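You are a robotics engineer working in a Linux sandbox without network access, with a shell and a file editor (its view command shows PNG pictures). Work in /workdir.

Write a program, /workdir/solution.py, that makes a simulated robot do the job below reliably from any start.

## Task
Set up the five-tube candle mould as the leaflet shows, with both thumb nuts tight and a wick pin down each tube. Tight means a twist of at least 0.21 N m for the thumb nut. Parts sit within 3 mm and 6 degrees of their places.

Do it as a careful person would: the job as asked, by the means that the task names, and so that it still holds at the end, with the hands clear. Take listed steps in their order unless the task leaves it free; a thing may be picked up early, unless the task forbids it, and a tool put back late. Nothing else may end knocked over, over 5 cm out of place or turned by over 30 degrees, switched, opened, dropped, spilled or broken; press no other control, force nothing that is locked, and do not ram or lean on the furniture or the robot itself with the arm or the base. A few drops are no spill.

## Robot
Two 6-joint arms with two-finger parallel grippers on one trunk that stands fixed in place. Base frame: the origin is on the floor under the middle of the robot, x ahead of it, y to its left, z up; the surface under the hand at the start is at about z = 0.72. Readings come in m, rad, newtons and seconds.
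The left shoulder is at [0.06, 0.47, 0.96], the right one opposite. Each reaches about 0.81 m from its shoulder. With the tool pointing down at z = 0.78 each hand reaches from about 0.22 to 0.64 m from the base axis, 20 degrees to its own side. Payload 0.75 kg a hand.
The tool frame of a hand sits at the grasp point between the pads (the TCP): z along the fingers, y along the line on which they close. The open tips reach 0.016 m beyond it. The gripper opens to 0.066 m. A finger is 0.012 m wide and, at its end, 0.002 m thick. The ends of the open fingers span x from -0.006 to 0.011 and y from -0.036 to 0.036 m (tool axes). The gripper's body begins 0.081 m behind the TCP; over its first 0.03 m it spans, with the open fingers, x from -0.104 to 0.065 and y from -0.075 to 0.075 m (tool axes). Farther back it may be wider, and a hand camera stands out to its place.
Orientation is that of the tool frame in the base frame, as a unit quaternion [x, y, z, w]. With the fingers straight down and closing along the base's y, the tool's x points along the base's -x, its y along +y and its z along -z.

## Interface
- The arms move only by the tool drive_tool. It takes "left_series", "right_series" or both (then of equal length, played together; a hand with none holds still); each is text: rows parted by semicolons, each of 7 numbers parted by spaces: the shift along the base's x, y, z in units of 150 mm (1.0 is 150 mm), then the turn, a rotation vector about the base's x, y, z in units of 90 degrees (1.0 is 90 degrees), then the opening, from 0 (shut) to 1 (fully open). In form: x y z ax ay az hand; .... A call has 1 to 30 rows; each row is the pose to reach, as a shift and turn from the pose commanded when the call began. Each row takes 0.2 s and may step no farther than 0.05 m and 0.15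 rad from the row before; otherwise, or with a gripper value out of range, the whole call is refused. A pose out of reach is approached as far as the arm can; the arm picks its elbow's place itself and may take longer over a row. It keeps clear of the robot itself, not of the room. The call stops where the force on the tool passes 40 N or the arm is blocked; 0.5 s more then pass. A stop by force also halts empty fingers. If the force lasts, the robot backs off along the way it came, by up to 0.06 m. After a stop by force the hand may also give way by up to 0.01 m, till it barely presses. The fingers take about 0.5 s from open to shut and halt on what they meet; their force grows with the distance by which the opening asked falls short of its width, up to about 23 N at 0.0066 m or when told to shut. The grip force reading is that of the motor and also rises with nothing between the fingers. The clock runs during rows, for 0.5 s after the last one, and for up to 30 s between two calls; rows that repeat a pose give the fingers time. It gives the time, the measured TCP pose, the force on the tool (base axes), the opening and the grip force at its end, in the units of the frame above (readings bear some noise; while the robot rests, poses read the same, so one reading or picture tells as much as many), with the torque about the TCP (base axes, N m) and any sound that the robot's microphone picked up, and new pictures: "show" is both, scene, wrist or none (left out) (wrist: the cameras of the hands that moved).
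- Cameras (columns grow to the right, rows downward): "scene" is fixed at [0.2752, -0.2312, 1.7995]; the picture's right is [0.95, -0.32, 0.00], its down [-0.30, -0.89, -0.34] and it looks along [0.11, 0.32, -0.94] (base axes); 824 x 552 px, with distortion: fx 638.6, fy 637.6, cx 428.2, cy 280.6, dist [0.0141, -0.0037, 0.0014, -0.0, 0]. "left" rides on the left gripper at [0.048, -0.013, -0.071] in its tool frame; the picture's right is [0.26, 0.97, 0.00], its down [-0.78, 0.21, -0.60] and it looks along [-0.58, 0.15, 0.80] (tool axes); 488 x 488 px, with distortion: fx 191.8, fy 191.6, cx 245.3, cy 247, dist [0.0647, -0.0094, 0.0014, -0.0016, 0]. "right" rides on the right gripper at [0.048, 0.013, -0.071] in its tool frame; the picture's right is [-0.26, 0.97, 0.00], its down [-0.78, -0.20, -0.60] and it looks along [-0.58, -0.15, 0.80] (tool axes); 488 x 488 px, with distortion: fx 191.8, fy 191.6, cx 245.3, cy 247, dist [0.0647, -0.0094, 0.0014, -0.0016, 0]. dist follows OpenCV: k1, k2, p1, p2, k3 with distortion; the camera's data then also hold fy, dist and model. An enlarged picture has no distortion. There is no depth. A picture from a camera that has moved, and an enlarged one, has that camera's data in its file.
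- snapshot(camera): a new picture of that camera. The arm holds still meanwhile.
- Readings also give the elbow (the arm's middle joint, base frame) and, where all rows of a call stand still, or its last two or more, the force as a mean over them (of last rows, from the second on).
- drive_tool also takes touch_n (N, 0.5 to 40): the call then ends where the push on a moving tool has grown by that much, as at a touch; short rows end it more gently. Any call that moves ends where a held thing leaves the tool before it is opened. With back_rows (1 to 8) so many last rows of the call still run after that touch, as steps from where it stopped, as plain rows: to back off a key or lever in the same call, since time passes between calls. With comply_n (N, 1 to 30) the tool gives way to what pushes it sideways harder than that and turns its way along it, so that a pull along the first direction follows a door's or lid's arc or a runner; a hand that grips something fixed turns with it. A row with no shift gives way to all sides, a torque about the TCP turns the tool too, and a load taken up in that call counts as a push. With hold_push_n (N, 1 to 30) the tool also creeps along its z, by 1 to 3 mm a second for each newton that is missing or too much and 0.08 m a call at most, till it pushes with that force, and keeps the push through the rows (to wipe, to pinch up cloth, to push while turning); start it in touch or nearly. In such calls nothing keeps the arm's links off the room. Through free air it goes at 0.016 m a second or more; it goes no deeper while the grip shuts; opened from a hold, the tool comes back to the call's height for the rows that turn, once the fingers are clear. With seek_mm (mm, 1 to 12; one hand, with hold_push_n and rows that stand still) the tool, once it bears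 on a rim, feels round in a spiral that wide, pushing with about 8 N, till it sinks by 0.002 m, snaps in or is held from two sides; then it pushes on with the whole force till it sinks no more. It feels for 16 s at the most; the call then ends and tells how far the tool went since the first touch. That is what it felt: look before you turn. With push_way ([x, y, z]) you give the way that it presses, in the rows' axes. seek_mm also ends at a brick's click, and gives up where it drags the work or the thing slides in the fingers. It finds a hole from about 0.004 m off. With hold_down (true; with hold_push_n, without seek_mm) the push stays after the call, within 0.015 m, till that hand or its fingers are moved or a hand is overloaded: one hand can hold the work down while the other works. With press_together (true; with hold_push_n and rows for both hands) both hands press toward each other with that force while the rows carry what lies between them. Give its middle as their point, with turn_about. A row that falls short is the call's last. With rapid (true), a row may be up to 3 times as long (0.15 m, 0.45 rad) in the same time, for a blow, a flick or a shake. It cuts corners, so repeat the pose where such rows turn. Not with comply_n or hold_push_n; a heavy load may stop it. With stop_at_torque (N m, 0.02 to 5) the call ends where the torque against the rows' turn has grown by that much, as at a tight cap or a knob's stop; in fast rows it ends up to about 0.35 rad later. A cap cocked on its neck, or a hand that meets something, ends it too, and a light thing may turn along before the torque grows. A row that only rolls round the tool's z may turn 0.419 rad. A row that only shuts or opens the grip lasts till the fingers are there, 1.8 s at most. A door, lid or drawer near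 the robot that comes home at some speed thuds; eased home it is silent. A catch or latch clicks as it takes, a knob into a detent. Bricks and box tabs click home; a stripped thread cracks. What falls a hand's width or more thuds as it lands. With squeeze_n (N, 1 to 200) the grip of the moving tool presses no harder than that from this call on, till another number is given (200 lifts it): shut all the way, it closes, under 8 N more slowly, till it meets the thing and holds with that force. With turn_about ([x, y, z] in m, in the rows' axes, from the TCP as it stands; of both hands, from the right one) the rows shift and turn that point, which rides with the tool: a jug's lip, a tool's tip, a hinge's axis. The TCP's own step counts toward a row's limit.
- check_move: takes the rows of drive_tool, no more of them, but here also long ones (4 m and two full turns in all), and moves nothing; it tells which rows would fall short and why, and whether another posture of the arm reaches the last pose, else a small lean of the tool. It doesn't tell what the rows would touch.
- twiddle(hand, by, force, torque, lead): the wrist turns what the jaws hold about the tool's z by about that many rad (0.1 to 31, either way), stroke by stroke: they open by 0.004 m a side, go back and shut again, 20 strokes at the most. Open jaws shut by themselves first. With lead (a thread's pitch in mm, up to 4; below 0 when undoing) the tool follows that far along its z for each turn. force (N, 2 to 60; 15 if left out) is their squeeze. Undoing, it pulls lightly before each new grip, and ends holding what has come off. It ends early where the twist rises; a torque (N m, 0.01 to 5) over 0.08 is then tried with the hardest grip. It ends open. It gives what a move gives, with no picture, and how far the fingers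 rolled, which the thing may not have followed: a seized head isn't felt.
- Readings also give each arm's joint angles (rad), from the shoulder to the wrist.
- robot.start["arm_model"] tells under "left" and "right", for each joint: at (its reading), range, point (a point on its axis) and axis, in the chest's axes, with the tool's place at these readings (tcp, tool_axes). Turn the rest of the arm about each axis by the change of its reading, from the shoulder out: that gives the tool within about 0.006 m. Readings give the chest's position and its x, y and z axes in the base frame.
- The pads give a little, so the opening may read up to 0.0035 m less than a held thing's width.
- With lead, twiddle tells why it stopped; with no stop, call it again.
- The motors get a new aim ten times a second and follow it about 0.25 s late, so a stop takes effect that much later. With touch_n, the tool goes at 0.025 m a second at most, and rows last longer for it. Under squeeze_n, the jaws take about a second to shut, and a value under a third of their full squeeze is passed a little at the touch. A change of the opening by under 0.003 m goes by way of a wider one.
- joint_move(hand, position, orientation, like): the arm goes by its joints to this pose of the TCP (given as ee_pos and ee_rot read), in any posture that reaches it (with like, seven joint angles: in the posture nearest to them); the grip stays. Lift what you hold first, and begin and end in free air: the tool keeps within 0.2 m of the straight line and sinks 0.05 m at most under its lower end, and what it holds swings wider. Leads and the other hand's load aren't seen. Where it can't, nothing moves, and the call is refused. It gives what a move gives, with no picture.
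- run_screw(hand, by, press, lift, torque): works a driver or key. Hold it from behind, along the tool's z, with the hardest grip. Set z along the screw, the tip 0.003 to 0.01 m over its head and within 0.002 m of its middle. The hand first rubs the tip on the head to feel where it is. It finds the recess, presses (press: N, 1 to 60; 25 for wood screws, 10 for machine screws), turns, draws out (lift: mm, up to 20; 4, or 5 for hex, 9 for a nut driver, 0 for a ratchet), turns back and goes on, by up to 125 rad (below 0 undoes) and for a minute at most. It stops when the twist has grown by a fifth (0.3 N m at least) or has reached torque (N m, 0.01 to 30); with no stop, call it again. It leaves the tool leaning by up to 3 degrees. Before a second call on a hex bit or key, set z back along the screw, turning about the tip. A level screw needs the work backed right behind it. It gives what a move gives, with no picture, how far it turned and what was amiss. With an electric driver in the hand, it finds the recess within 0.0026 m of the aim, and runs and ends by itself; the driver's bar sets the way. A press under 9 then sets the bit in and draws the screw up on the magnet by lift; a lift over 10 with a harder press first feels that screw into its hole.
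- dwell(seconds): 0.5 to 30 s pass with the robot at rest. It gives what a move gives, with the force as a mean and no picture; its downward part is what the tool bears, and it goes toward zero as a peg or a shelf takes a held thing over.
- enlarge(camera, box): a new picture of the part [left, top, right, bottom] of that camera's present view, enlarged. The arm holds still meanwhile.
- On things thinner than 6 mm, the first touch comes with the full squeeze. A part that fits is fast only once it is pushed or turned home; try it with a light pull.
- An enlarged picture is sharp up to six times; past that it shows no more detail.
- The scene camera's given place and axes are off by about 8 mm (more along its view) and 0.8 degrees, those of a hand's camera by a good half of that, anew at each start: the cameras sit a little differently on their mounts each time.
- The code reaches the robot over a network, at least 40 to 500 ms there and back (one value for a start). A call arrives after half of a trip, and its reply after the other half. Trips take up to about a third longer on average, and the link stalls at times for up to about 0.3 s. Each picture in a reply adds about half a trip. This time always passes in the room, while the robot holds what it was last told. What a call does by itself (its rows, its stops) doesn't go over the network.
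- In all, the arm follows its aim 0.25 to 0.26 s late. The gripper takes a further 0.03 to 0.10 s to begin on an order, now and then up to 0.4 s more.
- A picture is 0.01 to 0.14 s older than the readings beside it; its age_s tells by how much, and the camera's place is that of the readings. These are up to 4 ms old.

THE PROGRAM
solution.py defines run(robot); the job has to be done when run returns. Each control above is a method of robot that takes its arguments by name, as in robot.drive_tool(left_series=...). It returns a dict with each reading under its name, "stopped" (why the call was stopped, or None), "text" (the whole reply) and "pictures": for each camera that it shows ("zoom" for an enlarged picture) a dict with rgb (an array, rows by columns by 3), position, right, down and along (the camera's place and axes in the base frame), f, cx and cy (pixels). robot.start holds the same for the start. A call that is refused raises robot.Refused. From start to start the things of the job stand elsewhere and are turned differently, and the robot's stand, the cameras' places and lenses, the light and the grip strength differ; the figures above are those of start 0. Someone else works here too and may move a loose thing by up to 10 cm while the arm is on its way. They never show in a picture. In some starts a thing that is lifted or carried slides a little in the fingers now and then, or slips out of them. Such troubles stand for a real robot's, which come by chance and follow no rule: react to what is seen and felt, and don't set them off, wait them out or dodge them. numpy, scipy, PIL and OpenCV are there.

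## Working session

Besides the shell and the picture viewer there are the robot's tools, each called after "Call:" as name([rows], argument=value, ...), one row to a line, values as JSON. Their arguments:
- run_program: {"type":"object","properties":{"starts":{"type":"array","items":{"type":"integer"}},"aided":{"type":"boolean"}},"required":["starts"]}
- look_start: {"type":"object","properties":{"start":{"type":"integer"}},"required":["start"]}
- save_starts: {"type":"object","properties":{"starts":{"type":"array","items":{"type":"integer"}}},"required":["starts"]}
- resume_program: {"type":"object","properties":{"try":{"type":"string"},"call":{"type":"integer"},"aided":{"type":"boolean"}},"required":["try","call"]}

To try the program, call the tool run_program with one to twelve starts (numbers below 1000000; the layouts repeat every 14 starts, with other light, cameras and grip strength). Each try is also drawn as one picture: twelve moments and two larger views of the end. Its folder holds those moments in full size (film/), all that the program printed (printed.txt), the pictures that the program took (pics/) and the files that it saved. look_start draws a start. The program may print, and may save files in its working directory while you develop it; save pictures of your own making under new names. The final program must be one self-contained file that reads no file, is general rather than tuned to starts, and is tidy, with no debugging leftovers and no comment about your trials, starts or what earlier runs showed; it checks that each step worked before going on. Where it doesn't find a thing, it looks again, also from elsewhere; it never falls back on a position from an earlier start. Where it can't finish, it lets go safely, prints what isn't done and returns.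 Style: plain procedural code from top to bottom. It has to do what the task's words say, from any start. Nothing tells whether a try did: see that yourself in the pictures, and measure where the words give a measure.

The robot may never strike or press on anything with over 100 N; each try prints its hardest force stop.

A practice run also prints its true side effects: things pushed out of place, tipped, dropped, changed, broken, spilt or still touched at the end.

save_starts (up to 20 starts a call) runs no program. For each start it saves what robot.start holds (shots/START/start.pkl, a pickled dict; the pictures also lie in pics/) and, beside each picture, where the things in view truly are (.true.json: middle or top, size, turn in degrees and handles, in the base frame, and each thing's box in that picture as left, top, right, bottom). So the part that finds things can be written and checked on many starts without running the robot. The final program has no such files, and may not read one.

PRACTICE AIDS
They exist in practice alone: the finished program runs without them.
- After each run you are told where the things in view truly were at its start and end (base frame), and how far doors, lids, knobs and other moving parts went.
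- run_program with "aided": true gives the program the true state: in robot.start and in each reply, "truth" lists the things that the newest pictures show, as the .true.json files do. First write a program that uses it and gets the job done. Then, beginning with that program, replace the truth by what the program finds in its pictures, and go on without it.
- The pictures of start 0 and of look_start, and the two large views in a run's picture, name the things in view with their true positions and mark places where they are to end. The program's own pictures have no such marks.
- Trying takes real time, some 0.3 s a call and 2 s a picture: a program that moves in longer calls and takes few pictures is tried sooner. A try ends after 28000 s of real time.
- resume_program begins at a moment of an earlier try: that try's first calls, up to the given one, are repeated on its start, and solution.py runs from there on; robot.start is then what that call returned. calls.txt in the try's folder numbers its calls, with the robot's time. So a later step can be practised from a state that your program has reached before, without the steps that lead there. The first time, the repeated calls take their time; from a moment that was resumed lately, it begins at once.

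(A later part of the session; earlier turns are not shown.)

View /workdir/runs/042_start139/film.png

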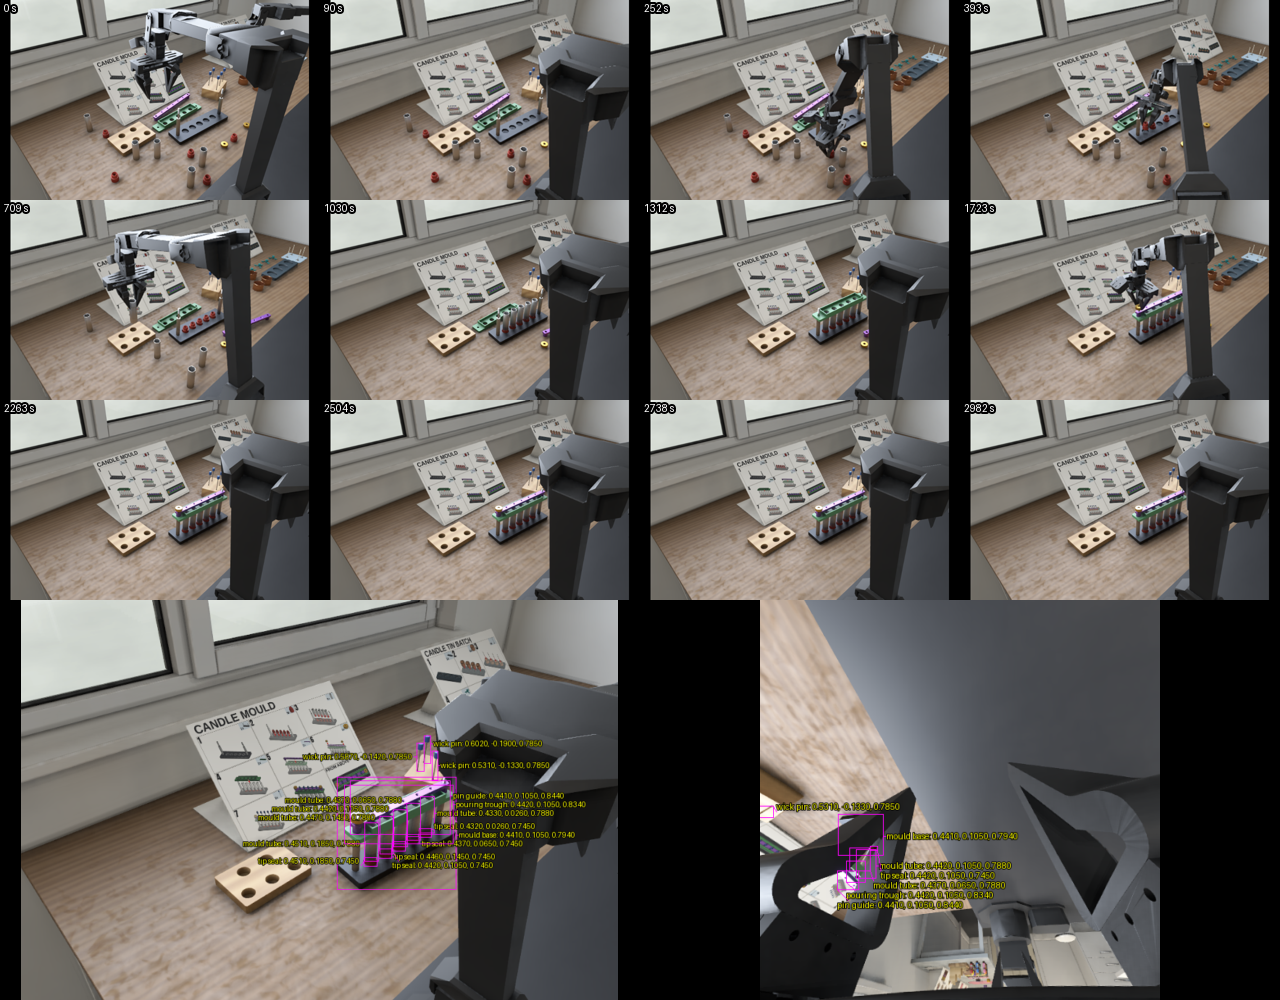

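View /workdir/runs/042_start140/film.png

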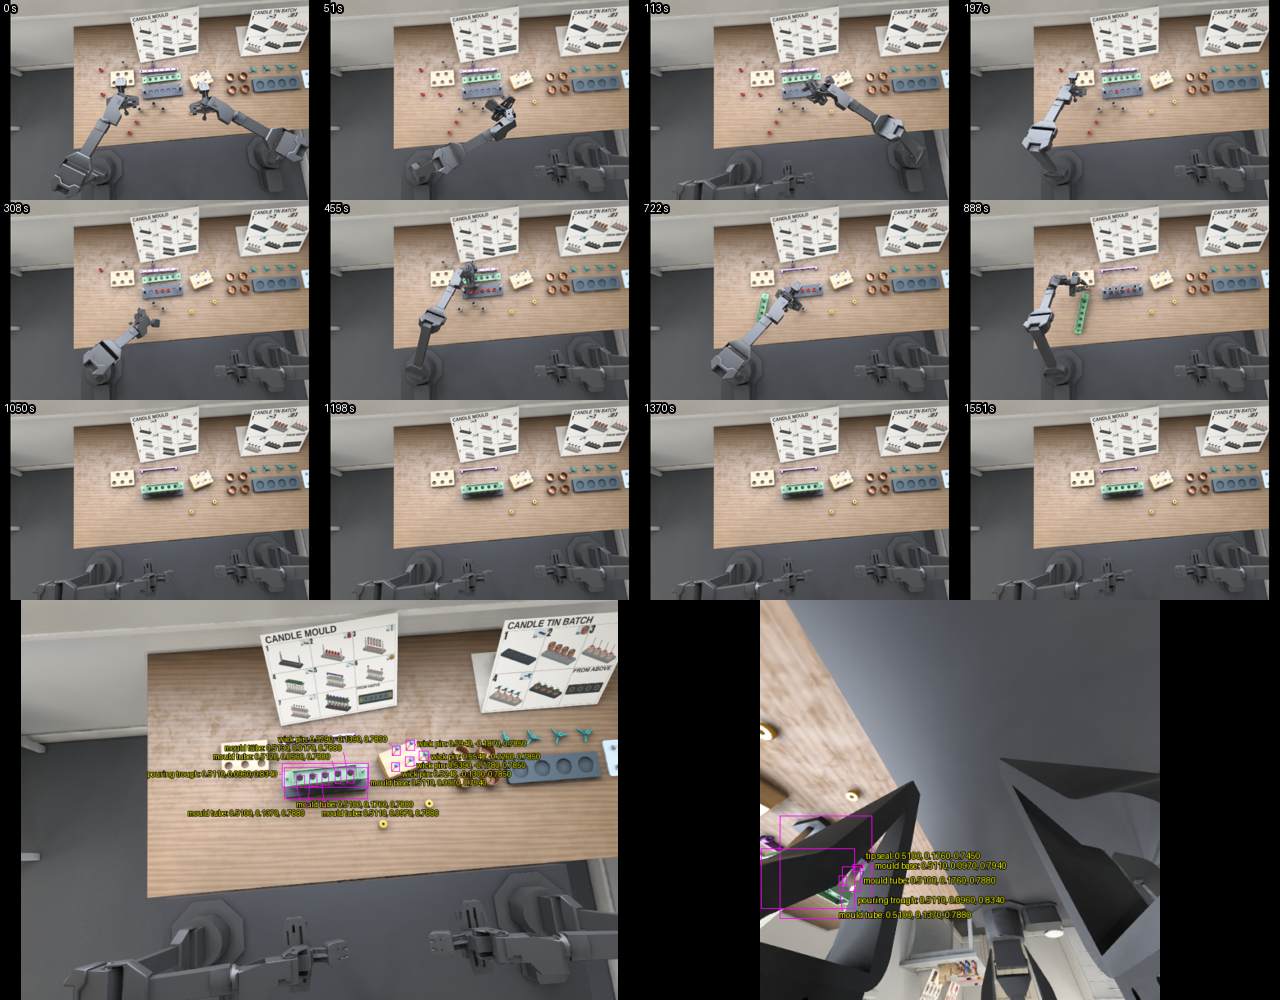

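View /workdir/runs/042_start145/film.png

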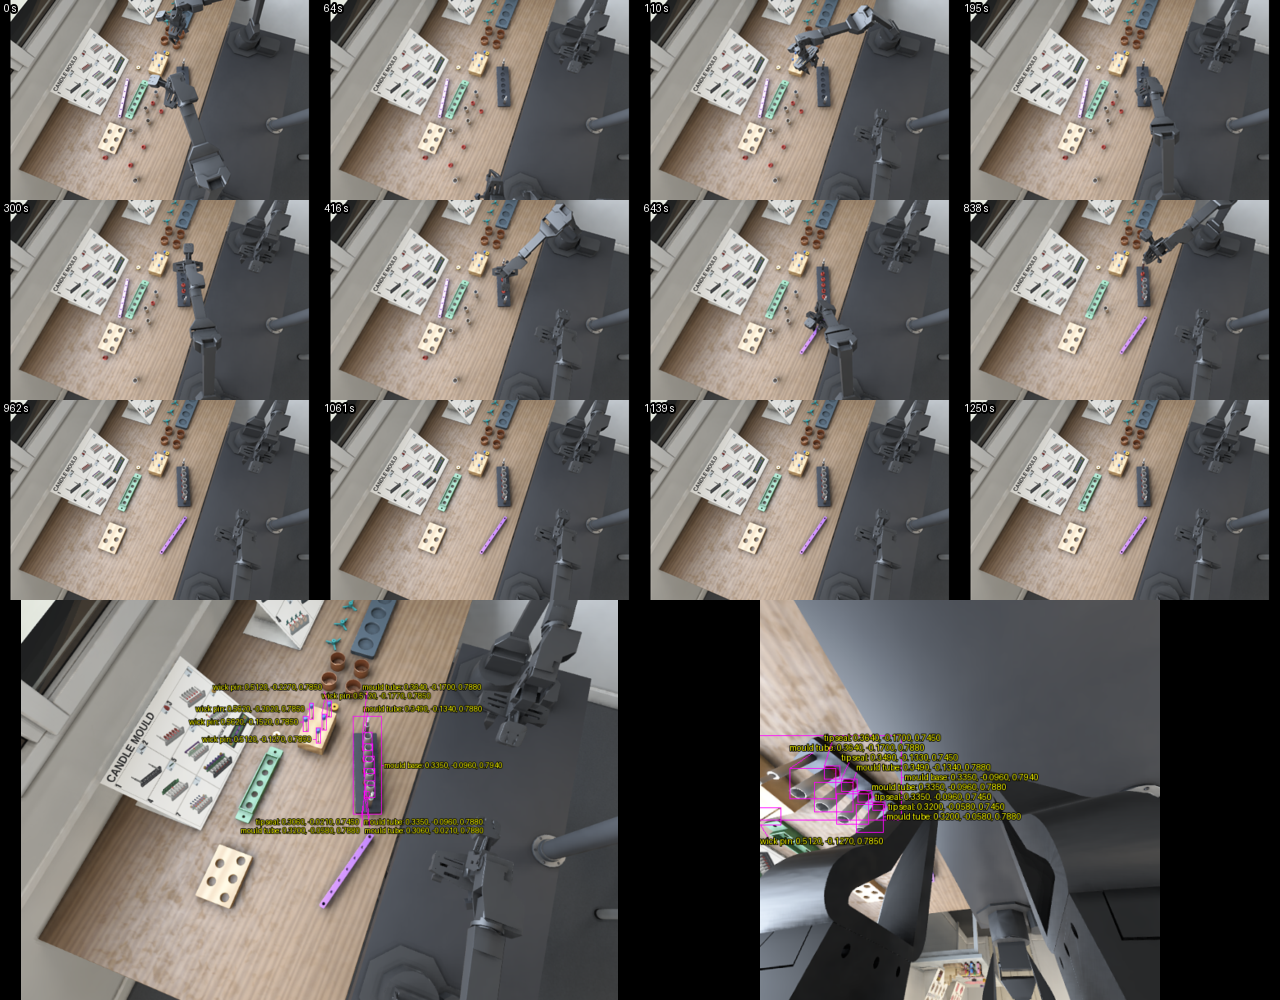

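```bash
cd /workdir && cat tools/off.py tools/why.py tools/t_plan.py | head -120; sed -n 455,598p solution.py; head -5 runs/042_start145/calls.txt; ls runs/042_start145/pics | head -50 | tr '\n' ' '; cat runs/042_start145/pics/$(ls runs/042_start145/pics | grep json | sed -n 12p)
```

```text
import os
os.environ['OMP_NUM_THREADS']=os.environ['OPENBLAS_NUM_THREADS']='1'
import glob,pickle,time,sys,json
exec(compile(''.join(open(f).read() for f in sorted(glob.glob('/workdir/src/*.py'))),'solution.py','exec'))
np.set_printoptions(precision=2,suppress=True,linewidth=200)
def tile(ims,cols):
    ims=list(ims); ims+=[ims[0]*0]*(-len(ims)%cols)
    return np.vstack([np.hstack(ims[i:i+cols]) for i in range(0,len(ims),cols)])
def draw(pic,items,others=(),z=1,col=(0,255,255),im=None):
    if im is None: im=cv2.resize(pic['rgb'][...,::-1],None,fx=z,fy=z,interpolation=cv2.INTER_CUBIC)
    for sh,T in items:
        e=visible_edges(pic,sh,T,others)
        for u in project(pic,apply(T,e[:,:3])): cv2.circle(im,tuple(np.round(((u+.5)*z-.5)*16).astype(int)),12,col,-1,cv2.LINE_AA,4)
    return im
def records(r):
    f=open('/workdir/runs/'+r+'/fits.pkl','rb'); i=0
    while 1:
        try: d=pickle.load(f)
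        except Exception: break
        i+=1; d['id']=i; yield d
def load_fit(r,n):
    for d in records(r):
        if d['id']==n: return d
def crop(pic,pts,size=380,m=12):
    u=project(pic,pts); c=(u.min(0)+u.max(0))/2; h=np.ptp(u,axis=0).max()/2+m; s=size/(2*h)
    M=np.array([[s,0,-(c[0]-h)*s],[0,s,-(c[1]-h)*s]])
    return dict({k:v for k,v in pic.items() if k!='smooth'},rgb=cv2.warpAffine(pic['rgb'],M,(size,size),flags=cv2.INTER_CUBIC),f=pic['f']*s,centre=(pic['centre']-(c-h))*s)
exec(open('tools/off.py').read())
import types,copy
ST=pickle.load(open('shots/0/start.pkl','rb')); C=pickle.load(open('v/things.pkl','rb'))
def parts(hand,T,gap,things):
    pieces=hand_pieces(gap); out={}
    e,w,_=links(hand,inverse(hand,T)); e,w=e[:3,3],w[:3,3]
    for t in things:
        P=points_of(t['kind'],t['pose']); P=P[P[:,2]>725]; L=apply(inv(T),P)
        if norm(L,axis=1).min()>450: continue
        for i,s in enumerate(SOL): out['%s/p%d'%(t['kind'],i)]=min(out.get('%s/p%d'%(t['kind'],i),99),(L@s[:,:3].T+s[:,3]).max(1).min())
        al=np.clip((P-w)@(e-w)/norm(e-w)**2,0,1); out[t['kind']+'/fore']=min(out.get(t['kind']+'/fore',99),norm(P-w-np.outer(al,e-w),axis=1).min()-45)
    c=np.vstack(pieces); body=apply(T,c[c[:,2]<-65])-[0,0,720]
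    out['leaf']=(max(660,T[0,3]+20)+.7*body[:,2]-body[:,0]).min(); out['table']=(body[:,2].min()-24)/2
    return sorted((round(v,1),k) for k,v in out.items())[:3]
for spec in sys.argv[1:]:
    L,kind,x,y=spec.split(','); s=[k for k in C if k%14==int(L)][0]
    set_up(types.SimpleNamespace(start=ST)); THINGS[:]=copy.deepcopy(C[s][0])
    th=min(loose(kind),key=lambda t:norm(t['pose'][:2,3]-[float(x),float(y)])); gap=PARTS[kind]['width']+TAKE_ROOM; SOL=[hull(p) for p in hand_pieces(gap)]
    ways=np.array([(x,t,r) for x in (range(-100,101,20) if COUNT[kind]==1 else [0]) for t in range(-60,61,4) for r in range(-32,33,8)],float)
    G=shift(ways[:,0],0,PARTS[kind]['hold']+abs(ways[:,1])/30+abs(ways[:,2])/4*(kind!='bar'))@turn('x',ways[:,2]*DEG)@turn('y',ways[:,1]*DEG)@DOWN@shift(*-PAD)
    res=[]
    for hand in HANDS:
        for w,g in zip(ways,G):
            T=th['pose']@spins(kind)@g; room=joint_room(hand,inverse(hand,T))
            for j in np.flatnonzero(room>0.02):
                res.append((parts(hand,T[j],gap,besides(th)),hand,w,j,round(room[j],2),round(float(lowest(T[j],gap)),1)))
    res.sort(key=lambda r:-r[0][0][0]); print(spec,len(res)); seen=set()
    for r in res:
        k=abs(r[2][0]) if COUNT[kind]==1 else abs(r[2][2])
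        if k not in seen: seen.add(k); print('  ',' '.join('%s %s'%p for p in r[0]),*r[1:])
# offline dry run of the planning of the whole job: t_plan.py seed [layouts]
exec(open('tools/off.py').read())
import types,copy
cv2.setNumThreads(1)
M=pickle.load(open('v/mos.pkl','rb')); ST=pickle.load(open('shots/0/start.pkl','rb'))
C=pickle.load(open('v/things.pkl','rb')) if os.path.exists('v/things.pkl') else {}
for s in M:
    set_up(types.SimpleNamespace(start=ST)); pic,tr=M[s]
    if s not in C:
        tb=[t for t in tr if t['name']=='mould base'][0]
        B=fit([pic],SHAPES['base'],candidates(pic,'base',[],1)[0],spread(5,5,12,1,1,1.5))['pose']
        y=tb['yaw']*DEG; y+=np.pi*round((yaw_of(B)-y)/np.pi); U=shift(tb['centre'][0]*1000,tb['centre'][1]*1000,720)@turn('z',y); pic['pose']=U@inv(B)@pic['pose']
        THINGS.append(dict(kind='base',pose=U,slot=0,seat=np.eye(4))); take_stock(pic); C[s]=(list(THINGS),pic['pose']); pic.pop('smooth')
        e=[min(norm(t['pose'][:2,3]-np.array(u['centre'][:2])*1000) for t in THINGS) for u in tr]
        print(s,{k:len(of_kind(k)) for k in COUNT if len(of_kind(k))!=COUNT[k]},'max err %.1f'%max(e))
        pickle.dump(C,open('v/things.pkl','wb'))
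def take(hand,thing,tool):
    thing['in_hand']=inv(tool)@thing['pose']; ARM[hand]['held']=thing
    print(' %s%.0f'%(hand[0],lean_of(tool@DOWN)/DEG),end='')
    print('/%.0f'%clearance(hand,tool[None],PARTS[thing['kind']]['width']+TAKE_ROOM,besides(thing))[0],end='')
def put(hand,T):
    th=ARM[hand]['held']; tool=leave_pose(hand,T); th['pose']=tool@th['in_hand']; ARM[hand]['held']=None
    print('/%.0f'%clearance(hand,tool[None],PARTS[th['kind']]['width']+LEAVE_ROOM,besides(th))[0],end=''); return th
def set_in(hand,slot):
    th=put(hand,slot_pose(ARM[hand]['held']['kind'],slot)); th.update(slot=slot,seat=inv(base_pose())@th['pose'])
    if th['kind']=='nut':
        h,g,a,b=plan_strokes(slot); print('[%s tilt %.0f span %.0f]'%(h[0],lean_of(g@DOWN)/DEG,(a-b)/DEG),end='')
    if th['kind']=='pin': print('@%d'%slot,end='')
def set_down(hand,spot): put(hand,spot); print('v(%.0f,%.0f)'%tuple(spot[:2,3]),end='')
def look_closer(p): pass
def drag_out(nut):
    pin,way,(a,b)=plan_drag(nut); nut['pose']=shift(*(b-a)[:2,3])@nut['pose']; print(' drag',pin['pose'][:2,3].round(),'lean %.0f'%(lean_of(a@DOWN)/DEG),(b-a)[:2,3].round(),(inv(a)@b)[:3,3].round(),end='')
seed=int(sys.argv[1])
for s in C:
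    if sys.argv[2:] and str(s%14) not in sys.argv[2:]: continue
    set_up(types.SimpleNamespace(start=ST)); rng=np.random.default_rng(seed*100+s)
    for h in HANDS: ARM[h]['offset']=rng.normal(size=6)*np.array([.8,.4,.4,2.5,1.5,2])*DEG*(seed>0)
    THINGS[:]=copy.deepcopy(C[s][0]); WORLD['overview']=dict(M[s][0],pose=C[s][1]); print('L%d'%(s%14),end=':'); t0=time.time()
    for kind in PARTS:
        print(' |',kind,end='')
        try:
            if kind=='tube': lay_ready()
            for n in range(14):
                if open_slots(kind): fit_one(kind)
        except Trouble as e: print(' !!',e,end='')
        for t,slot in zip(loose(kind),open_slots(kind)): print(' XX',t['pose'][:2,3].round(),end=''); t.update(pose=slot_pose(kind,slot),slot=slot)
        for h in HANDS: ARM[h]['held']=None
    print(' t %.0f'%(time.time()-t0),flush=True)


def camera_pose(data):
    T = shift(*np.array(data["position"]) * 1000)
    T[:3, :3] = Rotation.from_matrix(np.c_[data["right"], data["down"], data["along"]]).as_matrix()
    return T


def read_joints(hand):
    """The motors' angles, sharpened by the finer reading of the tool's position."""
    readings = WORLD["readings"]
    q = np.delete(readings[hand + "_joint angles"], 2)
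    T = shift(*np.array(readings[hand + "_ee_pos"]) * 1000)
    T[:3, :3] = Rotation.from_quat(readings[hand + "_ee_rot"]).as_matrix()
    weight = np.array([20, 20, 20, 1500, 1500, 1500])
    J = jacobian(hand, q) * weight[:, None]
    return q + np.linalg.solve(J.T @ J + 2500 ** 2 * np.eye(6), J.T @ (to_vector(inv(forward(hand, q)) @ T) * weight))


def joints(hand):
    """The calibrated joint angles."""
    return read_joints(hand) + ARM[hand]["offset"]


def tool_pose(hand):
    return forward(hand, joints(hand))


def hand_camera(hand, read):
    arm = ARM[hand]
    return forward(hand, read + arm["offset"]) @ arm["mount"] @ arm["remount"]


def finger_gap(hand):
    return WORLD["readings"][hand + "_finger_gap"] * 1000


def set_up(robot):
    start = robot.start
    THINGS.clear()
    WORLD.clear()
    WORLD.update(robot=robot, readings=dict(start), table=720.0, scene=camera_pose(start["pictures"]["scene"]),
                 lost=[], setbacks=0, random=np.random.default_rng(0))
    chest = np.round(start["chest position"], 3) * 1000
    for hand in HANDS:
        model = start["arm_model"][hand]
        shoulder, elbow, wrist, tcp = (np.array(p) * 1000 + chest for p in
                                       (model["point"][1], model["point"][3], model["point"][5], model["tcp"]))
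        upper = elbow - shoulder
        outward = turn("z", SIDE[hand] * model["at"][0])[:3, 0]
        arm = ARM[hand] = {"shoulder": shoulder, "upper": norm(upper), "fore": norm(wrist - elbow),
                           "hand": norm(tcp - wrist), "crook": np.arctan2(upper @ outward, upper[2]) - model["at"][1],
                           "offset": np.zeros(6), "remount": np.eye(4), "slack": np.zeros(6),
                           "gap": FULL_GAP, "held": None, "parked": False}
        arm["aim"] = read_joints(hand)
        arm["mount"] = inv(forward(hand, arm["aim"])) @ camera_pose(start["pictures"][hand])


def limb(a, b, radius):
    corners = radius * np.array([(x, y, z) for x in (-1, 1) for y in (-1, 1) for z in (-1, 1)])
    return hull(np.vstack([a + corners, b + corners]))


def robot_screens(camera):
    """The parts of the robot that may hide something from a camera, as pose, solids and margin."""
    screens = []
    for hand in HANDS:
        elbow, wrist, tool = links(hand, joints(hand))
        solids = [hull(piece) for piece in hand_pieces(finger_gap(hand))]
        if camera == hand:
            screens.append((tool, solids[:4], 1.2))
        else:
            limbs = [limb(elbow[:3, 3], wrist[:3, 3], 32), limb(ARM[hand]["shoulder"], elbow[:3, 3], 36)]
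            screens += [(tool, solids, 4), (np.eye(4), limbs, 4)]
    return screens


def enlarged(camera, box):
    data = call("enlarge", camera=camera, box=[int(round(v)) for v in box])["pictures"]["zoom"]
    pic = {"rgb": data["rgb"], "f": data["f"], "centre": np.array([data["cx"], data["cy"]]) - 0.5,
           "pose": WORLD["scene"], "screens": robot_screens(camera)}
    if camera in HANDS:
        arm = ARM[camera]
        pic["read"] = inverse(camera, camera_pose(data) @ inv(arm["mount"]))
        pic["tool"] = forward(camera, pic["read"] + arm["offset"])
        pic["pose"] = hand_camera(camera, pic["read"])
    return pic


def lens_pixels(camera, points):
    """Where points lie in a camera's plain picture, and that picture's size."""
    lens = WORLD["robot"].start["pictures"][camera]
    pose = WORLD["scene"] if camera == "scene" else hand_camera(camera, read_joints(camera))
    Q = apply(inv(pose), points)
    xy = np.clip(Q[:, :2] / np.maximum(Q[:, 2:], 1.0), -1.4, 1.4)
    k1, k2 = lens.get("dist", (0, 0))[:2]
    r2 = (xy ** 2).sum(1, keepdims=True)
    return xy * (1 + k1 * r2 + k2 * r2 ** 2) * lens["f"] + [lens["cx"], lens["cy"]], np.array(lens["rgb"].shape[1::-1])


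def look_at(camera, points, margin):
    """A picture enlarged as far as it still shows the points with margin mm round them."""
    around = margin * np.vstack([np.eye(3), -np.eye(3)])
    pixels, size = lens_pixels(camera, (np.reshape(points, (-1, 1, 3)) + around).reshape(-1, 3))
    pixels = np.clip(pixels, 0, size)
    half = size / 2 * np.clip((np.ptp(pixels, axis=0) / size).max(), 1 / 6, 1.0 if camera == "scene" else 0.72)
    middle = np.clip((pixels.min(0) + pixels.max(0)) / 2, half, size - half)
    return enlarged(camera, np.r_[middle - half, middle + half])


def points_of(kind, T):
    return apply(T, outline(SHAPES[kind], np.array([0.0, 500.0, 0.0]))[:, :3])


def mosaic(camera, points, across):
    """One sharp picture of the points, joined from enlarged tiles that are brought to one exposure."""
    pixels, size = lens_pixels(camera, points)
    plain = call("snapshot", camera=camera)["pictures"][camera]["rgb"]
    span, tiles = size / across * 1.1, []
    for cell in np.unique(pixels * across // size, axis=0):
        if ((cell >= 0) & (cell < across)).all():
            corner = cell / (across - 1) * (size - span)
            left, top, right, bottom = np.r_[corner, corner + span].astype(int)
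            tile = enlarged(camera, (left, top, right, bottom))
            gain = np.median(plain[top:bottom, left:right]) / max(np.median(tile["rgb"]), 1)
            tiles.append(dict(tile, rgb=cv2.convertScaleAbs(tile["rgb"], alpha=gain)))
    return joined(tiles)


def joined(tiles):
    f = np.mean([t["f"] for t in tiles])
    low = np.min([-t["centre"] * f / t["f"] for t in tiles], 0)
    high = np.max([(t["rgb"].shape[1::-1] - t["centre"]) * f / t["f"] for t in tiles], 0)
    size = tuple(int(v) for v in high - low)
    rgb = np.zeros(size[::-1] + (3,), np.uint8)
    for t in tiles:
        M = np.c_[np.eye(2) * f / t["f"], -t["centre"] * f / t["f"] - low]
        covered = cv2.warpAffine(np.ones(t["rgb"].shape[:2], np.uint8), M, size, flags=cv2.INTER_NEAREST) > 0
        rgb[covered] = cv2.warpAffine(t["rgb"], M, size, flags=cv2.INTER_CUBIC, borderMode=cv2.BORDER_REPLICATE)[covered]
    return dict(tiles[-1], rgb=rgb, f=f, centre=-low)


# ---------------------------------------------------------------- moving
# The joints sag under the arm's weight and stick within a band about their command. Each arm keeps
1 4.3 s drive_tool
2 9.0 s drive_tool
3 9.3 s snapshot
4 9.7 s enlarge
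5 10.1 s enlarge
000_left.json 000_left.png 000_right.json 000_right.png 000_scene.json 000_scene.png 004_scene.json 004_scene.png 005_zoom.json 005_zoom.png 006_zoom.json 006_zoom.png 007_zoom.json 007_zoom.png 008_zoom.json 008_zoom.png 009_zoom.json 009_zoom.png 010_zoom.json 010_zoom.png 014_zoom.json 014_zoom.png 015_zoom.json 015_zoom.png 018_zoom.json 018_zoom.png 019_zoom.json 019_zoom.png 022_zoom.json 022_zoom.png 023_zoom.json 023_zoom.png 026_zoom.json 026_zoom.png 028_zoom.json 028_zoom.png 032_zoom.json 032_zoom.png 035_zoom.json 035_zoom.png 041_zoom.json 041_zoom.png 042_zoom.json 042_zoom.png 045_zoom.json 045_zoom.png 046_zoom.json 046_zoom.png 049_zoom.json 049_zoom.png {"position": [0.2015, -0.0466, 1.042], "right": [-0.6766, -0.6084, -0.4148], "down": [-0.7083, 0.6916, 0.1409], "along": [0.2012, 0.3892, -0.8989], "f": 422.6, "cx": 245.9, "cy": 257.9, "age_s": 0.03}
```

```bash
cd /workdir && python3 - <<'E'
import cv2, numpy as np, glob, os, json
def key(p): return int(os.path.basename(p).split('_')[0])
fs=sorted(glob.glob('runs/042_start139/pics/*.png'),key=key)[-24:]
ims=[]
for f in fs:
    im=cv2.resize(cv2.imread(f),(320,300)); cv2.putText(im,os.path.basename(f),(3,18),0,.6,(255,0,255),2); ims.append(im)
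cv2.imwrite('/tmp/m.png',np.vstack([np.hstack(ims[i:i+6]) for i in range(0,24,6)]))
E
sed -n 1605,1714p solution.py; sed -n 1951,1972p solution.py
```

```text
def sight(hand, thing, doubt):
    """Fit a thing to a fresh picture of the hand's camera."""
    pic = look_at(hand, points_of(thing["kind"], thing["pose"]), 28)
    return fit([pic], SHAPES[thing["kind"]], thing["pose"], doubt, besides(thing))


def resight(hand, thing, doubt):
    """Measure a thing again; one that isn't there any more is forgotten."""
    found = sight(hand, thing, doubt)
    if found["score"] < least_score(thing) - 0.08 or found["count"] < 25:
        forget(thing)
        raise Trouble("the %s is not where it was" % thing["kind"])
    thing["pose"] = found["pose"]
    return found


def sight_mould(hand, near):
    """Measure where the mould stands, as this hand sees it."""
    form, pose, held = mould_shape(), base_pose(), ARM[hand]["held"]
    if held:
        held["pose"] = tool_pose(hand) @ held["in_hand"]
    points = apply(pose, form["edges"][:, :3])
    pic = look_at(hand, points[norm(points[:, :2] - near[:2, 3], axis=1) < 130], 10)
    found = fit([pic], form, pose, spread(2, 2, 0.7, 0.15, 0.15, 0.6), loose())
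    if found["score"] < 0.35:
        raise Trouble("the mould is not where it was")
    set_base(upright(found["pose"] @ inv(pose) @ near) @ inv(upright(near)) @ pose)


def rolled_flat(hand):
    """How the bar may lie in the fingers if they took it aslant and it has rolled flat against them."""
    in_hand = ARM[hand]["held"]["in_hand"]
    plate = shift(*apply(in_hand, 18 * UP) * [1, 0, 1]) @ turn("y", np.arctan2(-in_hand[2, 0], in_hand[0, 0]))
    rolls = np.array([0, 180]) + 90 * (finger_gap(hand) < 12)
    return [T for T in plate @ turn("x", rolls * DEG) @ shift(z=-18) if lean_of(inv(in_hand) @ T) < 135 * DEG]


def sight_held(hand):
    """Measure how the part lies in the fingers, in which it may have slid up or down."""
    thing = ARM[hand]["held"]
    pic = look_at(hand, points_of(thing["kind"], tool_pose(hand) @ thing["in_hand"]), 25)
    for widen, draws, slides in ((1, 24, (0, -5, -10, 5)), (16, 120, (0,))):
        poses = [shift(z=z) @ pic["tool"] @ thing["in_hand"] for z in slides]
        poses += [pic["tool"] @ T for T in rolled_flat(hand) if thing["kind"] == "bar"]
        doubts = [widen * spread(1.5, 0.4, 1.5, 1, 3, 1, inv(T) @ pic["tool"] @ shift(*PAD)) for T in poses]
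        fits = [fit([pic], SHAPES[thing["kind"]], T, doubt, besides(thing), draws) for T, doubt in zip(poses, doubts)]
        found = max(fits, key=lambda f: f["score"] + 0.03 * (f is fits[0]))
        if found["score"] > 0.36:
            thing.update(pose=found["pose"], in_hand=inv(pic["tool"]) @ found["pose"])
            return
    raise Trouble("the %s can't be made out in the fingers" % thing["kind"])


def shut_on(hand, thing, hold, squeeze=200):
    """Shut the fingers on a point of a part, and check by their opening that they have it."""
    in_hand, width = inv(tool_pose(hand)) @ thing["pose"], PARTS[thing["kind"]]["width"]
    if not any(EMPTY_GAP < grip(hand, 0, squeeze_n=squeeze) < width + 2.5 for _ in range(2)):
        grip(hand, width + TAKE_ROOM)
        raise Trouble("the fingers have missed the %s" % thing["kind"])
    thing.update(slot=None, in_hand=shift(y=-apply(in_hand, hold)[1]) @ in_hand)
    ARM[hand]["held"] = thing


def close_in(hand, thing, tool, squeeze):
    """Come down on a part, looking for it again twice, and grip it. Gives the tool's pose."""
    kind, way = thing["kind"], way_out(tool)
    grasp, hold = inv(thing["pose"]) @ tool, apply(inv(thing["pose"]) @ tool, PAD)
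    for across in (4, 1.5):
        pose = resight(hand, thing, rest_doubt(thing, across, 1))["pose"]
        tool = pose @ grasp if COUNT[kind] == 1 or thing["rest"] else shift(*apply(pose, hold) - apply(tool, PAD)) @ tool
        if across > 2:
            go(hand, shift(*way * (22 + (kind == "tube") * 10)) @ tool)
    line_up(hand, tool, [PAD], 0, 1.0, way)
    shut_on(hand, thing, hold, squeeze)
    thing.update(home=thing["pose"], taken_at=tool)
    return tool


def seize(hand, thing, tool, squeeze=200):
    park(HANDS[hand == "left"])
    rise(hand)
    ARM[hand]["gap"] = PARTS[thing["kind"]]["width"] + TAKE_ROOM
    travel(hand, tool)
    go(hand, shift(*22 * way_out(tool) + (28 + (thing["kind"] == "tube") * 10) * UP) @ tool)
    return close_in(hand, thing, tool, squeeze)


def on_mould(kind, pose):
    return (np.abs(points_of(kind, inv(base_pose()) @ pose)[:, :2]) < [140, 35]).all(1).any()


def pin_depth(pose):
    """How deep a pin stands in the mould or in its block."""
    return PARTS["pin"]["depth"] if on_mould("pin", pose) else 42


def take(hand, thing, tool):
    """Pick a part up. A pin is drawn out with a light grip, in which it can swivel instead of binding in its hole."""
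    if thing["kind"] == "pin" and not thing["rest"]:
        tool = seize(hand, thing, tool, min(3.5 + WORLD["setbacks"], 7))
        try:
            for above in range(15, pin_depth(thing["pose"]) + 25, 20):
                go(hand, shift(z=above) @ tool, 8)
        finally:
            grip(hand, 0, squeeze_n=200)
    else:
        go(hand, shift(z=25) @ seize(hand, thing, tool), 8)
    sight_held(hand)


def drag_out(nut):
    """Draw a nut that no hand gets at into the open, with a pin as a hook, and put the pin back."""
    pin, way, (start, end) = plan_drag(nut)
    hand = way["hand"]
    take(hand, pin, way["take"])
    travel(hand, start)
    go(hand, shift(z=35) @ start)
    sight_held(hand)
    if norm(lead_points(pin) - PAD) > PARTS["pin"]["hold"] + 7:
        raise Trouble("the pin has slid in the fingers")
    hook = tool_for(hand, shift(z=4) @ upright(nut["pose"]), start)
    line_up(hand, hook, lead_points(pin), 14, 1.0)
    go(hand, hook, 4)
    pull = (end - hook)[:2, 3]
    go(hand, shift(*pull) @ hook, 5)
    nut["pose"] = shift(*pull) @ nut["pose"]
    go(hand, shift(*pull, 25) @ hook, 8)
    sight_held(hand)
    put_down(hand)
    survey()
```

View /tmp/m.png

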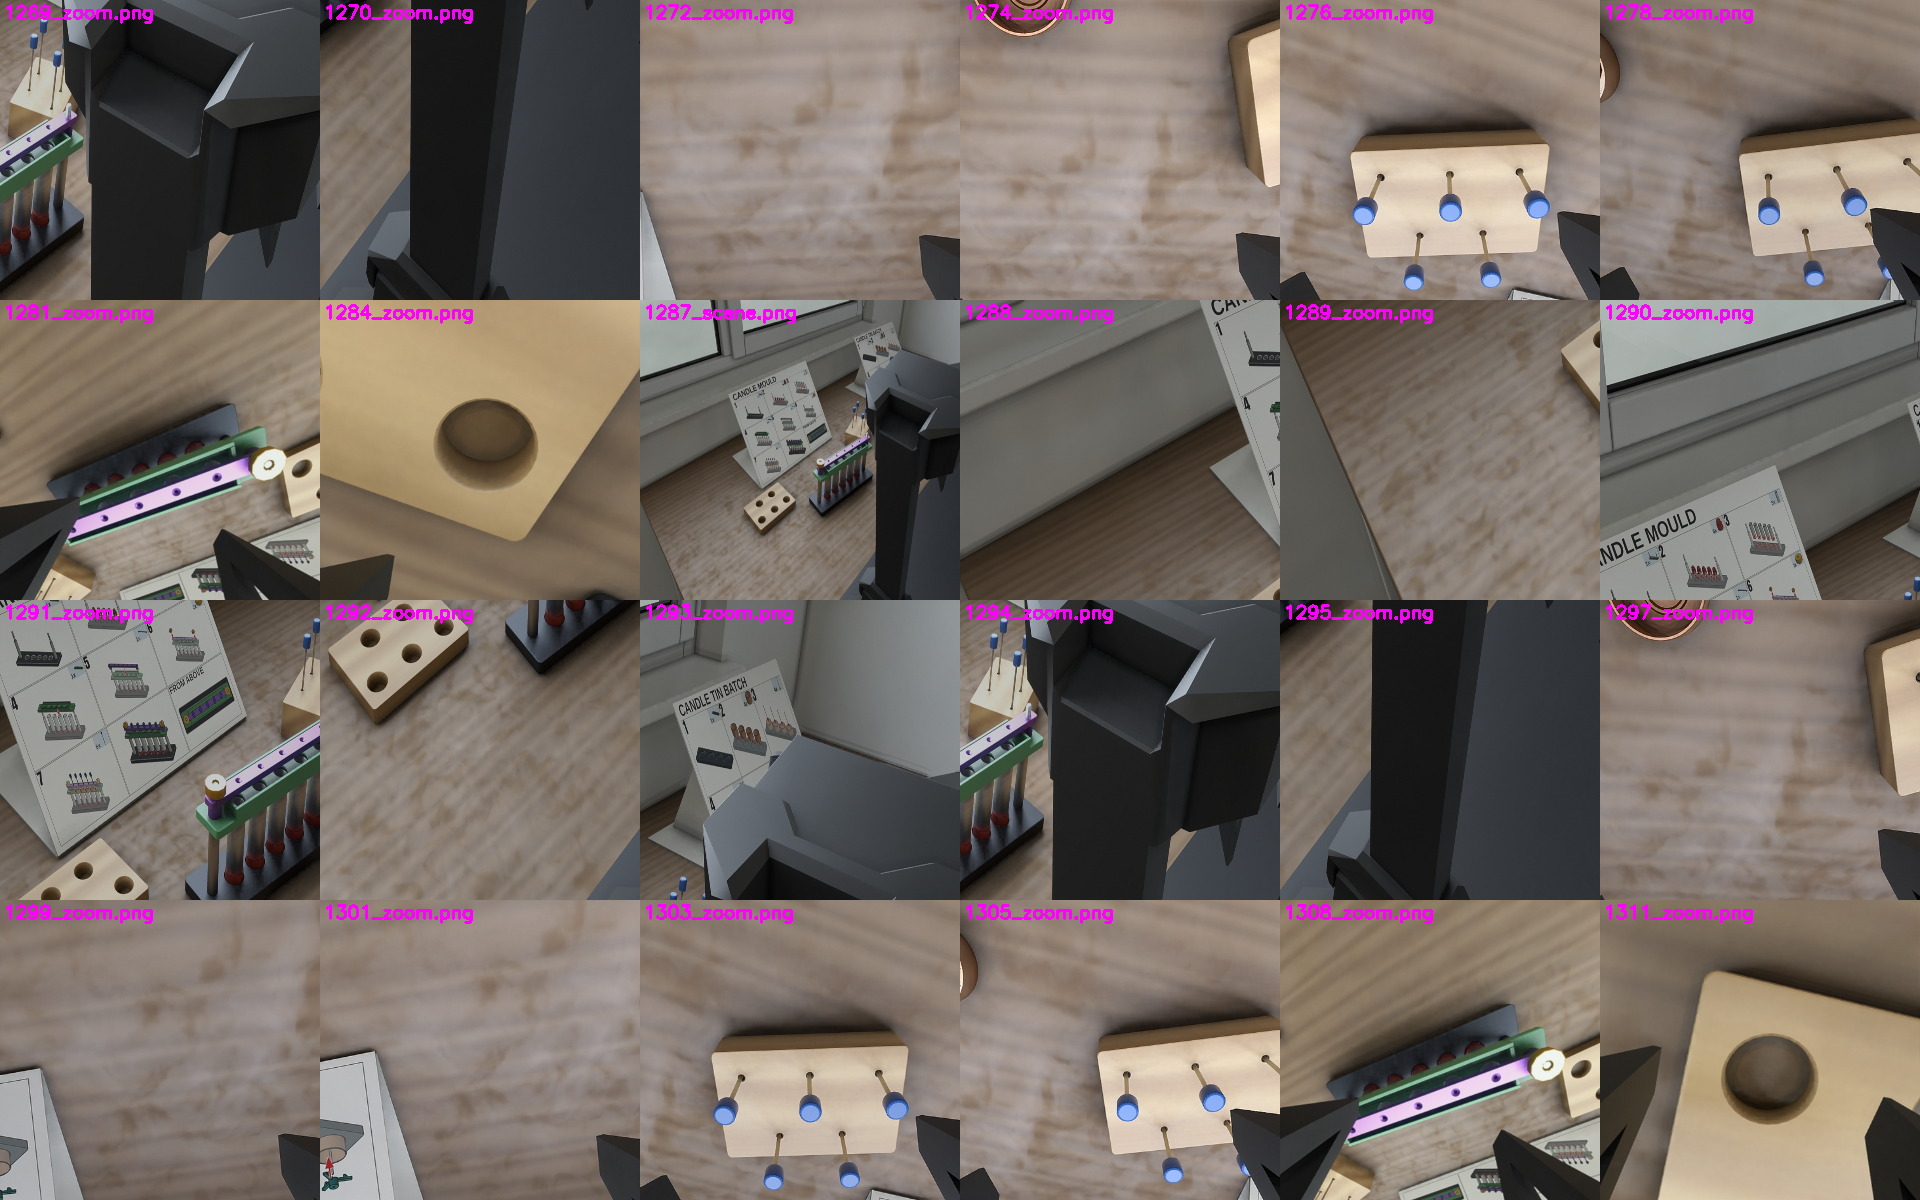

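```bash
cd /workdir && sed -n 598,850p solution.py
```

```text
# The joints sag under the arm's weight and stick within a band about their command. Each arm keeps
# "aim", the motor angles it should now have, and "slack", the side of that band each joint is on.

def droop(hand, q):
    """How far each joint's command must lead against gravity, and half the width of its friction band."""
    elbow, wrist, tool = links(hand, np.vstack([q, q + 1e-4 * np.eye(6)]))
    energy = 9.81e-3 * (0.9 * elbow[:, 2, 3] + 0.41 * wrist[:, 2, 3] + 0.75 * (tool @ [-20, 0, -110, 1])[:, 2])
    load = (energy[1:] - energy[0]) / 1e-4
    return (np.array([0, 2.5 * load[1] - 2, -10.5, 12 * load[3], 11 * load[4], 0]) / 1000,
            np.array([4, 2.5 + 1.25 * abs(load[1]), 5.2, 1.2, 0.8, 3]) / 1000)


def aimed_pose(hand):
    return forward(hand, ARM[hand]["aim"] + ARM[hand]["offset"])


def take_bearings(hand):
    """Reckon the next move from where the arm is read to be."""
    ARM[hand]["aim"] = read_joints(hand)


def drive(hand, path, **options):
    """Run through a series of joint angles. Gives why the robot stopped short, or None."""
    arm = ARM[hand]
    commands = []
    for q in np.vstack([arm["aim"], path - arm["offset"]]):
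        arm["slack"] = np.clip(arm["slack"] + (q - arm["aim"]) / 0.0005, -1, 1)
        arm["aim"] = q
        lead, band = droop(hand, q)
        commands.append(forward(hand, q + lead + arm["slack"] * band))
    for first in range(0, len(path), 30):
        origin, rows = commands[first], []
        for T in commands[first + 1:first + 31]:
            row = np.r_[(T - origin)[:3, 3] / 150, to_vector(T @ inv(origin))[3:] / (np.pi / 2), arm["gap"] / FULL_GAP]
            rows.append(" ".join("%.6f" % v for v in row))
        stopped = call("drive_tool", **{hand + "_series": "; ".join(rows)}, **options)["stopped"]
        if arm["held"] and finger_gap(hand) < EMPTY_GAP:
            thing, arm["held"] = arm["held"], None
            forget(thing)
            raise Trouble("the %s has left the fingers" % thing["kind"])
        if stopped:
            take_bearings(hand)
            return stopped
    return None


def eased(rows):
    """Fractions of a way that would take so many rows at full pace, with a gentle start and end."""
    n = int(np.ceil(rows + 1e-6))
    steps = np.r_[0.4, np.ones(n - 1), 0.5, 0.15] if n > 1 else np.ones(1)
    return np.cumsum(steps) / steps.sum()


def slide(hand, goal, pace, **options):
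    """Move the tool in a straight line, pace mm a row."""
    start = aimed_pose(hand)
    way = to_vector(inv(start) @ goal)
    poses = [start @ to_pose(way * s) for s in eased(max(norm(way[:3]) / pace, norm(way[3:]) / 0.08))]
    return drive(hand, inverse(hand, np.array(poses)), **options)


def go(hand, goal, pace=25):
    """A straight move through free air."""
    for near_enough in (9, 18):
        take_bearings(hand)
        stopped = slide(hand, goal, pace)
        if stopped:
            raise Trouble("the %s arm was stopped: %s" % (hand, stopped))
        if norm((goal - tool_pose(hand))[:3, 3]) < near_enough:
            return
    raise Trouble("the %s arm is held back" % hand)


def level_miss(tool, goal, points):
    return (apply(goal, points) - apply(tool, points))[:, :2]


def height_over(hand, goal, points):
    return (apply(tool_pose(hand), points) - apply(goal, points))[:, 2].mean()


def wrist_turn(hand, q, points, wanted):
    """The turn of the wrist joints alone that moves points of the tool sideways as wanted."""
    J = np.array([level_miss(forward(hand, q), T, points).ravel() for T in forward(hand, q + 1e-4 * np.eye(6)[3:])]) / 1e-4
    return np.r_[0, 0, 0, np.linalg.solve(J @ J.T + np.diag([400, 400, 4000]), J @ np.ravel(wanted))]


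def step_down(hand, goal, points, height, within):
    """Sink to a height over the goal while the wrist, whose joints stick least, keeps points of the tool in line."""
    take_bearings(hand)
    q = joints(hand)
    miss = level_miss(forward(hand, q), goal, points)
    if norm(miss, axis=1).max() > within:
        q += 0.85 * wrist_turn(hand, q, points, miss)
    tool = forward(hand, q)
    drop = (apply(tool, points) - apply(goal, points))[:, 2].mean() - height
    return slide(hand, shift(z=0 if -2.4 < drop < 0.7 else -drop) @ tool, 4)


def way_out(tool):
    """Upward within the plane between the fingers, for each tool pose."""
    way = UP - tool[..., 2:3, 1] * tool[..., :3, 1]
    return way / norm(way, axis=-1, keepdims=True)


def line_up(hand, goal, points, height, within, way=UP):
    """Come down to a height over the goal, with points of the tool straight over their places."""
    for back in (10, 5):
        go(hand, shift(*UP * height + way * back) @ goal, 8)
        if norm(level_miss(tool_pose(hand), goal, points).mean(0)) < 1.8:
            break
    bent = 0.0
    for i in range(30):
        miss = norm(level_miss(tool_pose(hand), goal, points), axis=1).max()
        above = height_over(hand, goal, points) - height
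        if miss < within * (1 + i / 10) and -2.5 < above < 1.2 + min(i / 3, 1) + i / 30:
            return
        step_down(hand, goal, points, height + np.clip(above, 0, min(miss, 2)) * (i < 4), 0.8 * within)
        bent = max(bent + (tool_pose(hand) - aimed_pose(hand))[2, 3] - 1, 0) * (above > 0)
        if bent > 9:
            break
    raise Trouble("the %s hand does not get to its place" % hand)


def wiggle(hand, points, radius):
    """Move points of the tool once round a small circle; the second of two lags, so that the part also swivels."""
    take_bearings(hand)
    q = joints(hand)
    path = []
    for i, size in enumerate(radius * np.r_[0.5, np.ones(9), 0.5, 0]):
        angles = i * np.pi / 4 + radius * (1 + np.arange(len(points)))
        path.append(q + wrist_turn(hand, q, points, size * np.c_[np.cos(angles), np.sin(angles)]))
    return drive(hand, np.array(path))


def lower(hand, goal, points, floor=-8, guided=False):
    """Ease down to the goal, or to a floor over it, and wiggle where the part catches. Gives the height reached.

    The soft arm presses with about 1 N for each mm that it is bent. A guided part goes faster and is steered less.
    A small part that has landed well off its place is lined up again, as it would lever at what it stands on.
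    """
    height, bent, radius, landings = height_over(hand, goal, points), 0.0, 1.5, 1
    while height > floor and (bent < 4 or height > 2.2 and radius < 5):
        if bent < 4:
            step = 12 if guided and height > 25 and bent < 1.5 else min(4, 6 - bent, height - floor + 1.5)
            stopped = step_down(hand, goal, points, height - step, 0.7 + guided if bent < 1.5 else np.inf)
        elif guided or len(points) > 1 or height < 4.5 or norm(level_miss(tool_pose(hand), goal, points)) < 0.9 + radius / 2:
            step, stopped = 0, wiggle(hand, points, radius)
            radius += 0.7
        elif landings < 4:
            line_up(hand, goal, points, height + 3.5, 0.6)
            height, bent, radius, landings = height_over(hand, goal, points), 0.0, 1.5, landings + 1
            continue
        else:
            break
        sunk = height - height_over(hand, goal, points)
        height, bent = height - sunk, max(bent + step - sunk, 0)
        if sunk > 2.5:
            bent, radius = min(bent, max(step - sunk, 0)), 1.5
        bent = max(bent, WORLD["readings"][hand + "_contact_force"][2] - 7)
        if stopped:
            break
    return height


def grip(hand, gap, **options):
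    """Set the fingers' opening, and give the opening that they reach."""
    arm = ARM[hand]
    arm["gap"] = min(gap, FULL_GAP)
    drive(hand, np.tile(arm["aim"] + arm["offset"], (2, 1)), **options)
    return finger_gap(hand)


def lowest(poses, gap, load=()):
    """Height over the table of the lowest point of a hand and its load, for each tool pose."""
    points = np.vstack(hand_pieces(gap) + [np.reshape(load, (-1, 3))])
    return (poses[..., 2, :3] @ points.T).min(-1) + poses[..., 2, 3] - WORLD["table"]


def raised(poses, gap, load=()):
    """The tool poses, lifted as far as needed to pass over everything on the table."""
    return shift(z=np.maximum(CLEAR_HEIGHT - lowest(poses, gap, load), 0)) @ poses


def load_points(hand):
    held = ARM[hand]["held"]
    return points_of(held["kind"], held["in_hand"]) if held else ()


def rise(hand):
    if ARM[hand]["gap"] == 0 and not ARM[hand]["held"]:
        grip(hand, max(finger_gap(hand), 12) + 10)
    now = tool_pose(hand)
    goal = raised(now, ARM[hand]["gap"], load_points(hand))
    if goal[2, 3] > now[2, 3] + 6:
        go(hand, goal)


def travel(hand, goal):
    """Rise clear, and swing to the goal or to the clear pose straight above it."""
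    ARM[hand]["parked"] = False
    rise(hand)
    take_bearings(hand)
    gap, load = ARM[hand]["gap"], load_points(hand)
    start, end = joints(hand), inverse(hand, raised(goal, gap, load))
    path = inverse(hand, raised(forward(hand, np.linspace(start, end, 60)), gap, load))
    path = np.vstack([start, np.clip(path, JOINT_LOW + ARM[hand]["offset"], JOINT_HIGH + ARM[hand]["offset"])])
    poses = forward(hand, path)
    steps = np.array([to_vector(D) for D in inv(poses[:-1]) @ poses[1:]])
    rows = np.r_[0, np.cumsum(np.maximum(norm(steps[:, :3], axis=1) / 28, norm(steps[:, 3:], axis=1) / 0.1))]
    at = eased(rows[-1]) * rows[-1]
    stopped = drive(hand, np.array([np.interp(at, rows, angles) for angles in path.T]).T)
    if stopped:
        raise Trouble("the %s arm was stopped: %s" % (hand, stopped))


def park(hand):
    """Fold the arm in, out of the scene camera's way; a loaded hand stays over the table."""
    if not ARM[hand]["parked"]:
        if ARM[hand]["held"]:
            travel(hand, shift(280, -400 * SIDE[hand], 950) @ DOWN)
        else:
            travel(hand, shift(60, -200 * SIDE[hand], 1000) @ turn("z", SIDE[hand] * np.pi / 2) @ DOWN)
        ARM[hand]["parked"] = True


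# ---------------------------------------------------------------- finding things on the table

COUNT = {"base": 1, "trough": 1, "bar": 1, "rack": 1, "block": 1, "cup": 4, "seal": 5, "nut": 2, "tube": 5, "pin": 5}

# Range of hue (degrees) and of saturation by which a kind of thing is known.
COLOURS = {"base": (170, 300, 0.0, 0.6), "trough": (80, 175, 0.07, 1), "bar": (255, 335, 0.05, 1),
           "rack": (10, 70, 0.0, 1), "block": (10, 70, 0.0, 1), "cup": (0, 45, 0.0, 1), "seal": (335, 375, 0.4, 1),
           "pin": (195, 250, 0.2, 1), "nut": (34, 75, 0.0, 1), "tube": (0, 360, 0.0, 0.3)}

# The ways a thing can rest, upright first: its pose over a point of the table, the height of its clearest edges
# and, where it has fallen over, its holds: how far along, how high, and with the fingers turned how far from crosswise.
LYING, ON_SIDE, UPSIDE_DOWN = turn("y", 90 * DEG), turn("x", 90 * DEG), turn("x", 180 * DEG)
RESTS = {kind: [(np.eye(4), height, [])] for kind, height in (
    ("base", 16), ("trough", 22), ("bar", 22), ("rack", 20), ("block", 50), ("cup", 35), ("seal", 30), ("nut", 14),
    ("tube", 80))}
RESTS["pin"] = [(shift(z=4), 126, []),
                (shift(-62, 0, 1) @ turn("y", 87 * DEG), 8, [(x, 6, 0) for x in (-20, -5, 10, 25)])]
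RESTS["tube"] += [(shift(-40, 0, 12) @ LYING, 12, [(-32, 12, 0), (-20, 12, 0)])]
RESTS["seal"] += [(shift(-14, 0, 13) @ LYING, 13, [(-10, 13, 0)]),
                  (shift(z=30) @ UPSIDE_DOWN, 29, [(0, 27, yaw) for yaw in range(0, 180, 30)])]
RESTS["nut"] += [(shift(-9, 0, 13.8) @ LYING, 14, [(0, 14, 0)]),
                 (shift(z=14) @ UPSIDE_DOWN, 12, [(0, 8, yaw) for yaw in range(0, 180, 30)])]
RESTS["bar"] += [(shift(0, 18, 9) @ ON_SIDE, 15, [(x, z, 0) for x in range(-80, 81, 20) for z in (9, 14)]),
                 (shift(z=22) @ UPSIDE_DOWN, 8, [(x, 7, 0) for x in range(-80, 81, 20)]
                  + [(x, 18.5, yaw) for x in POSTS for yaw in (60, 90, 120)])]
```

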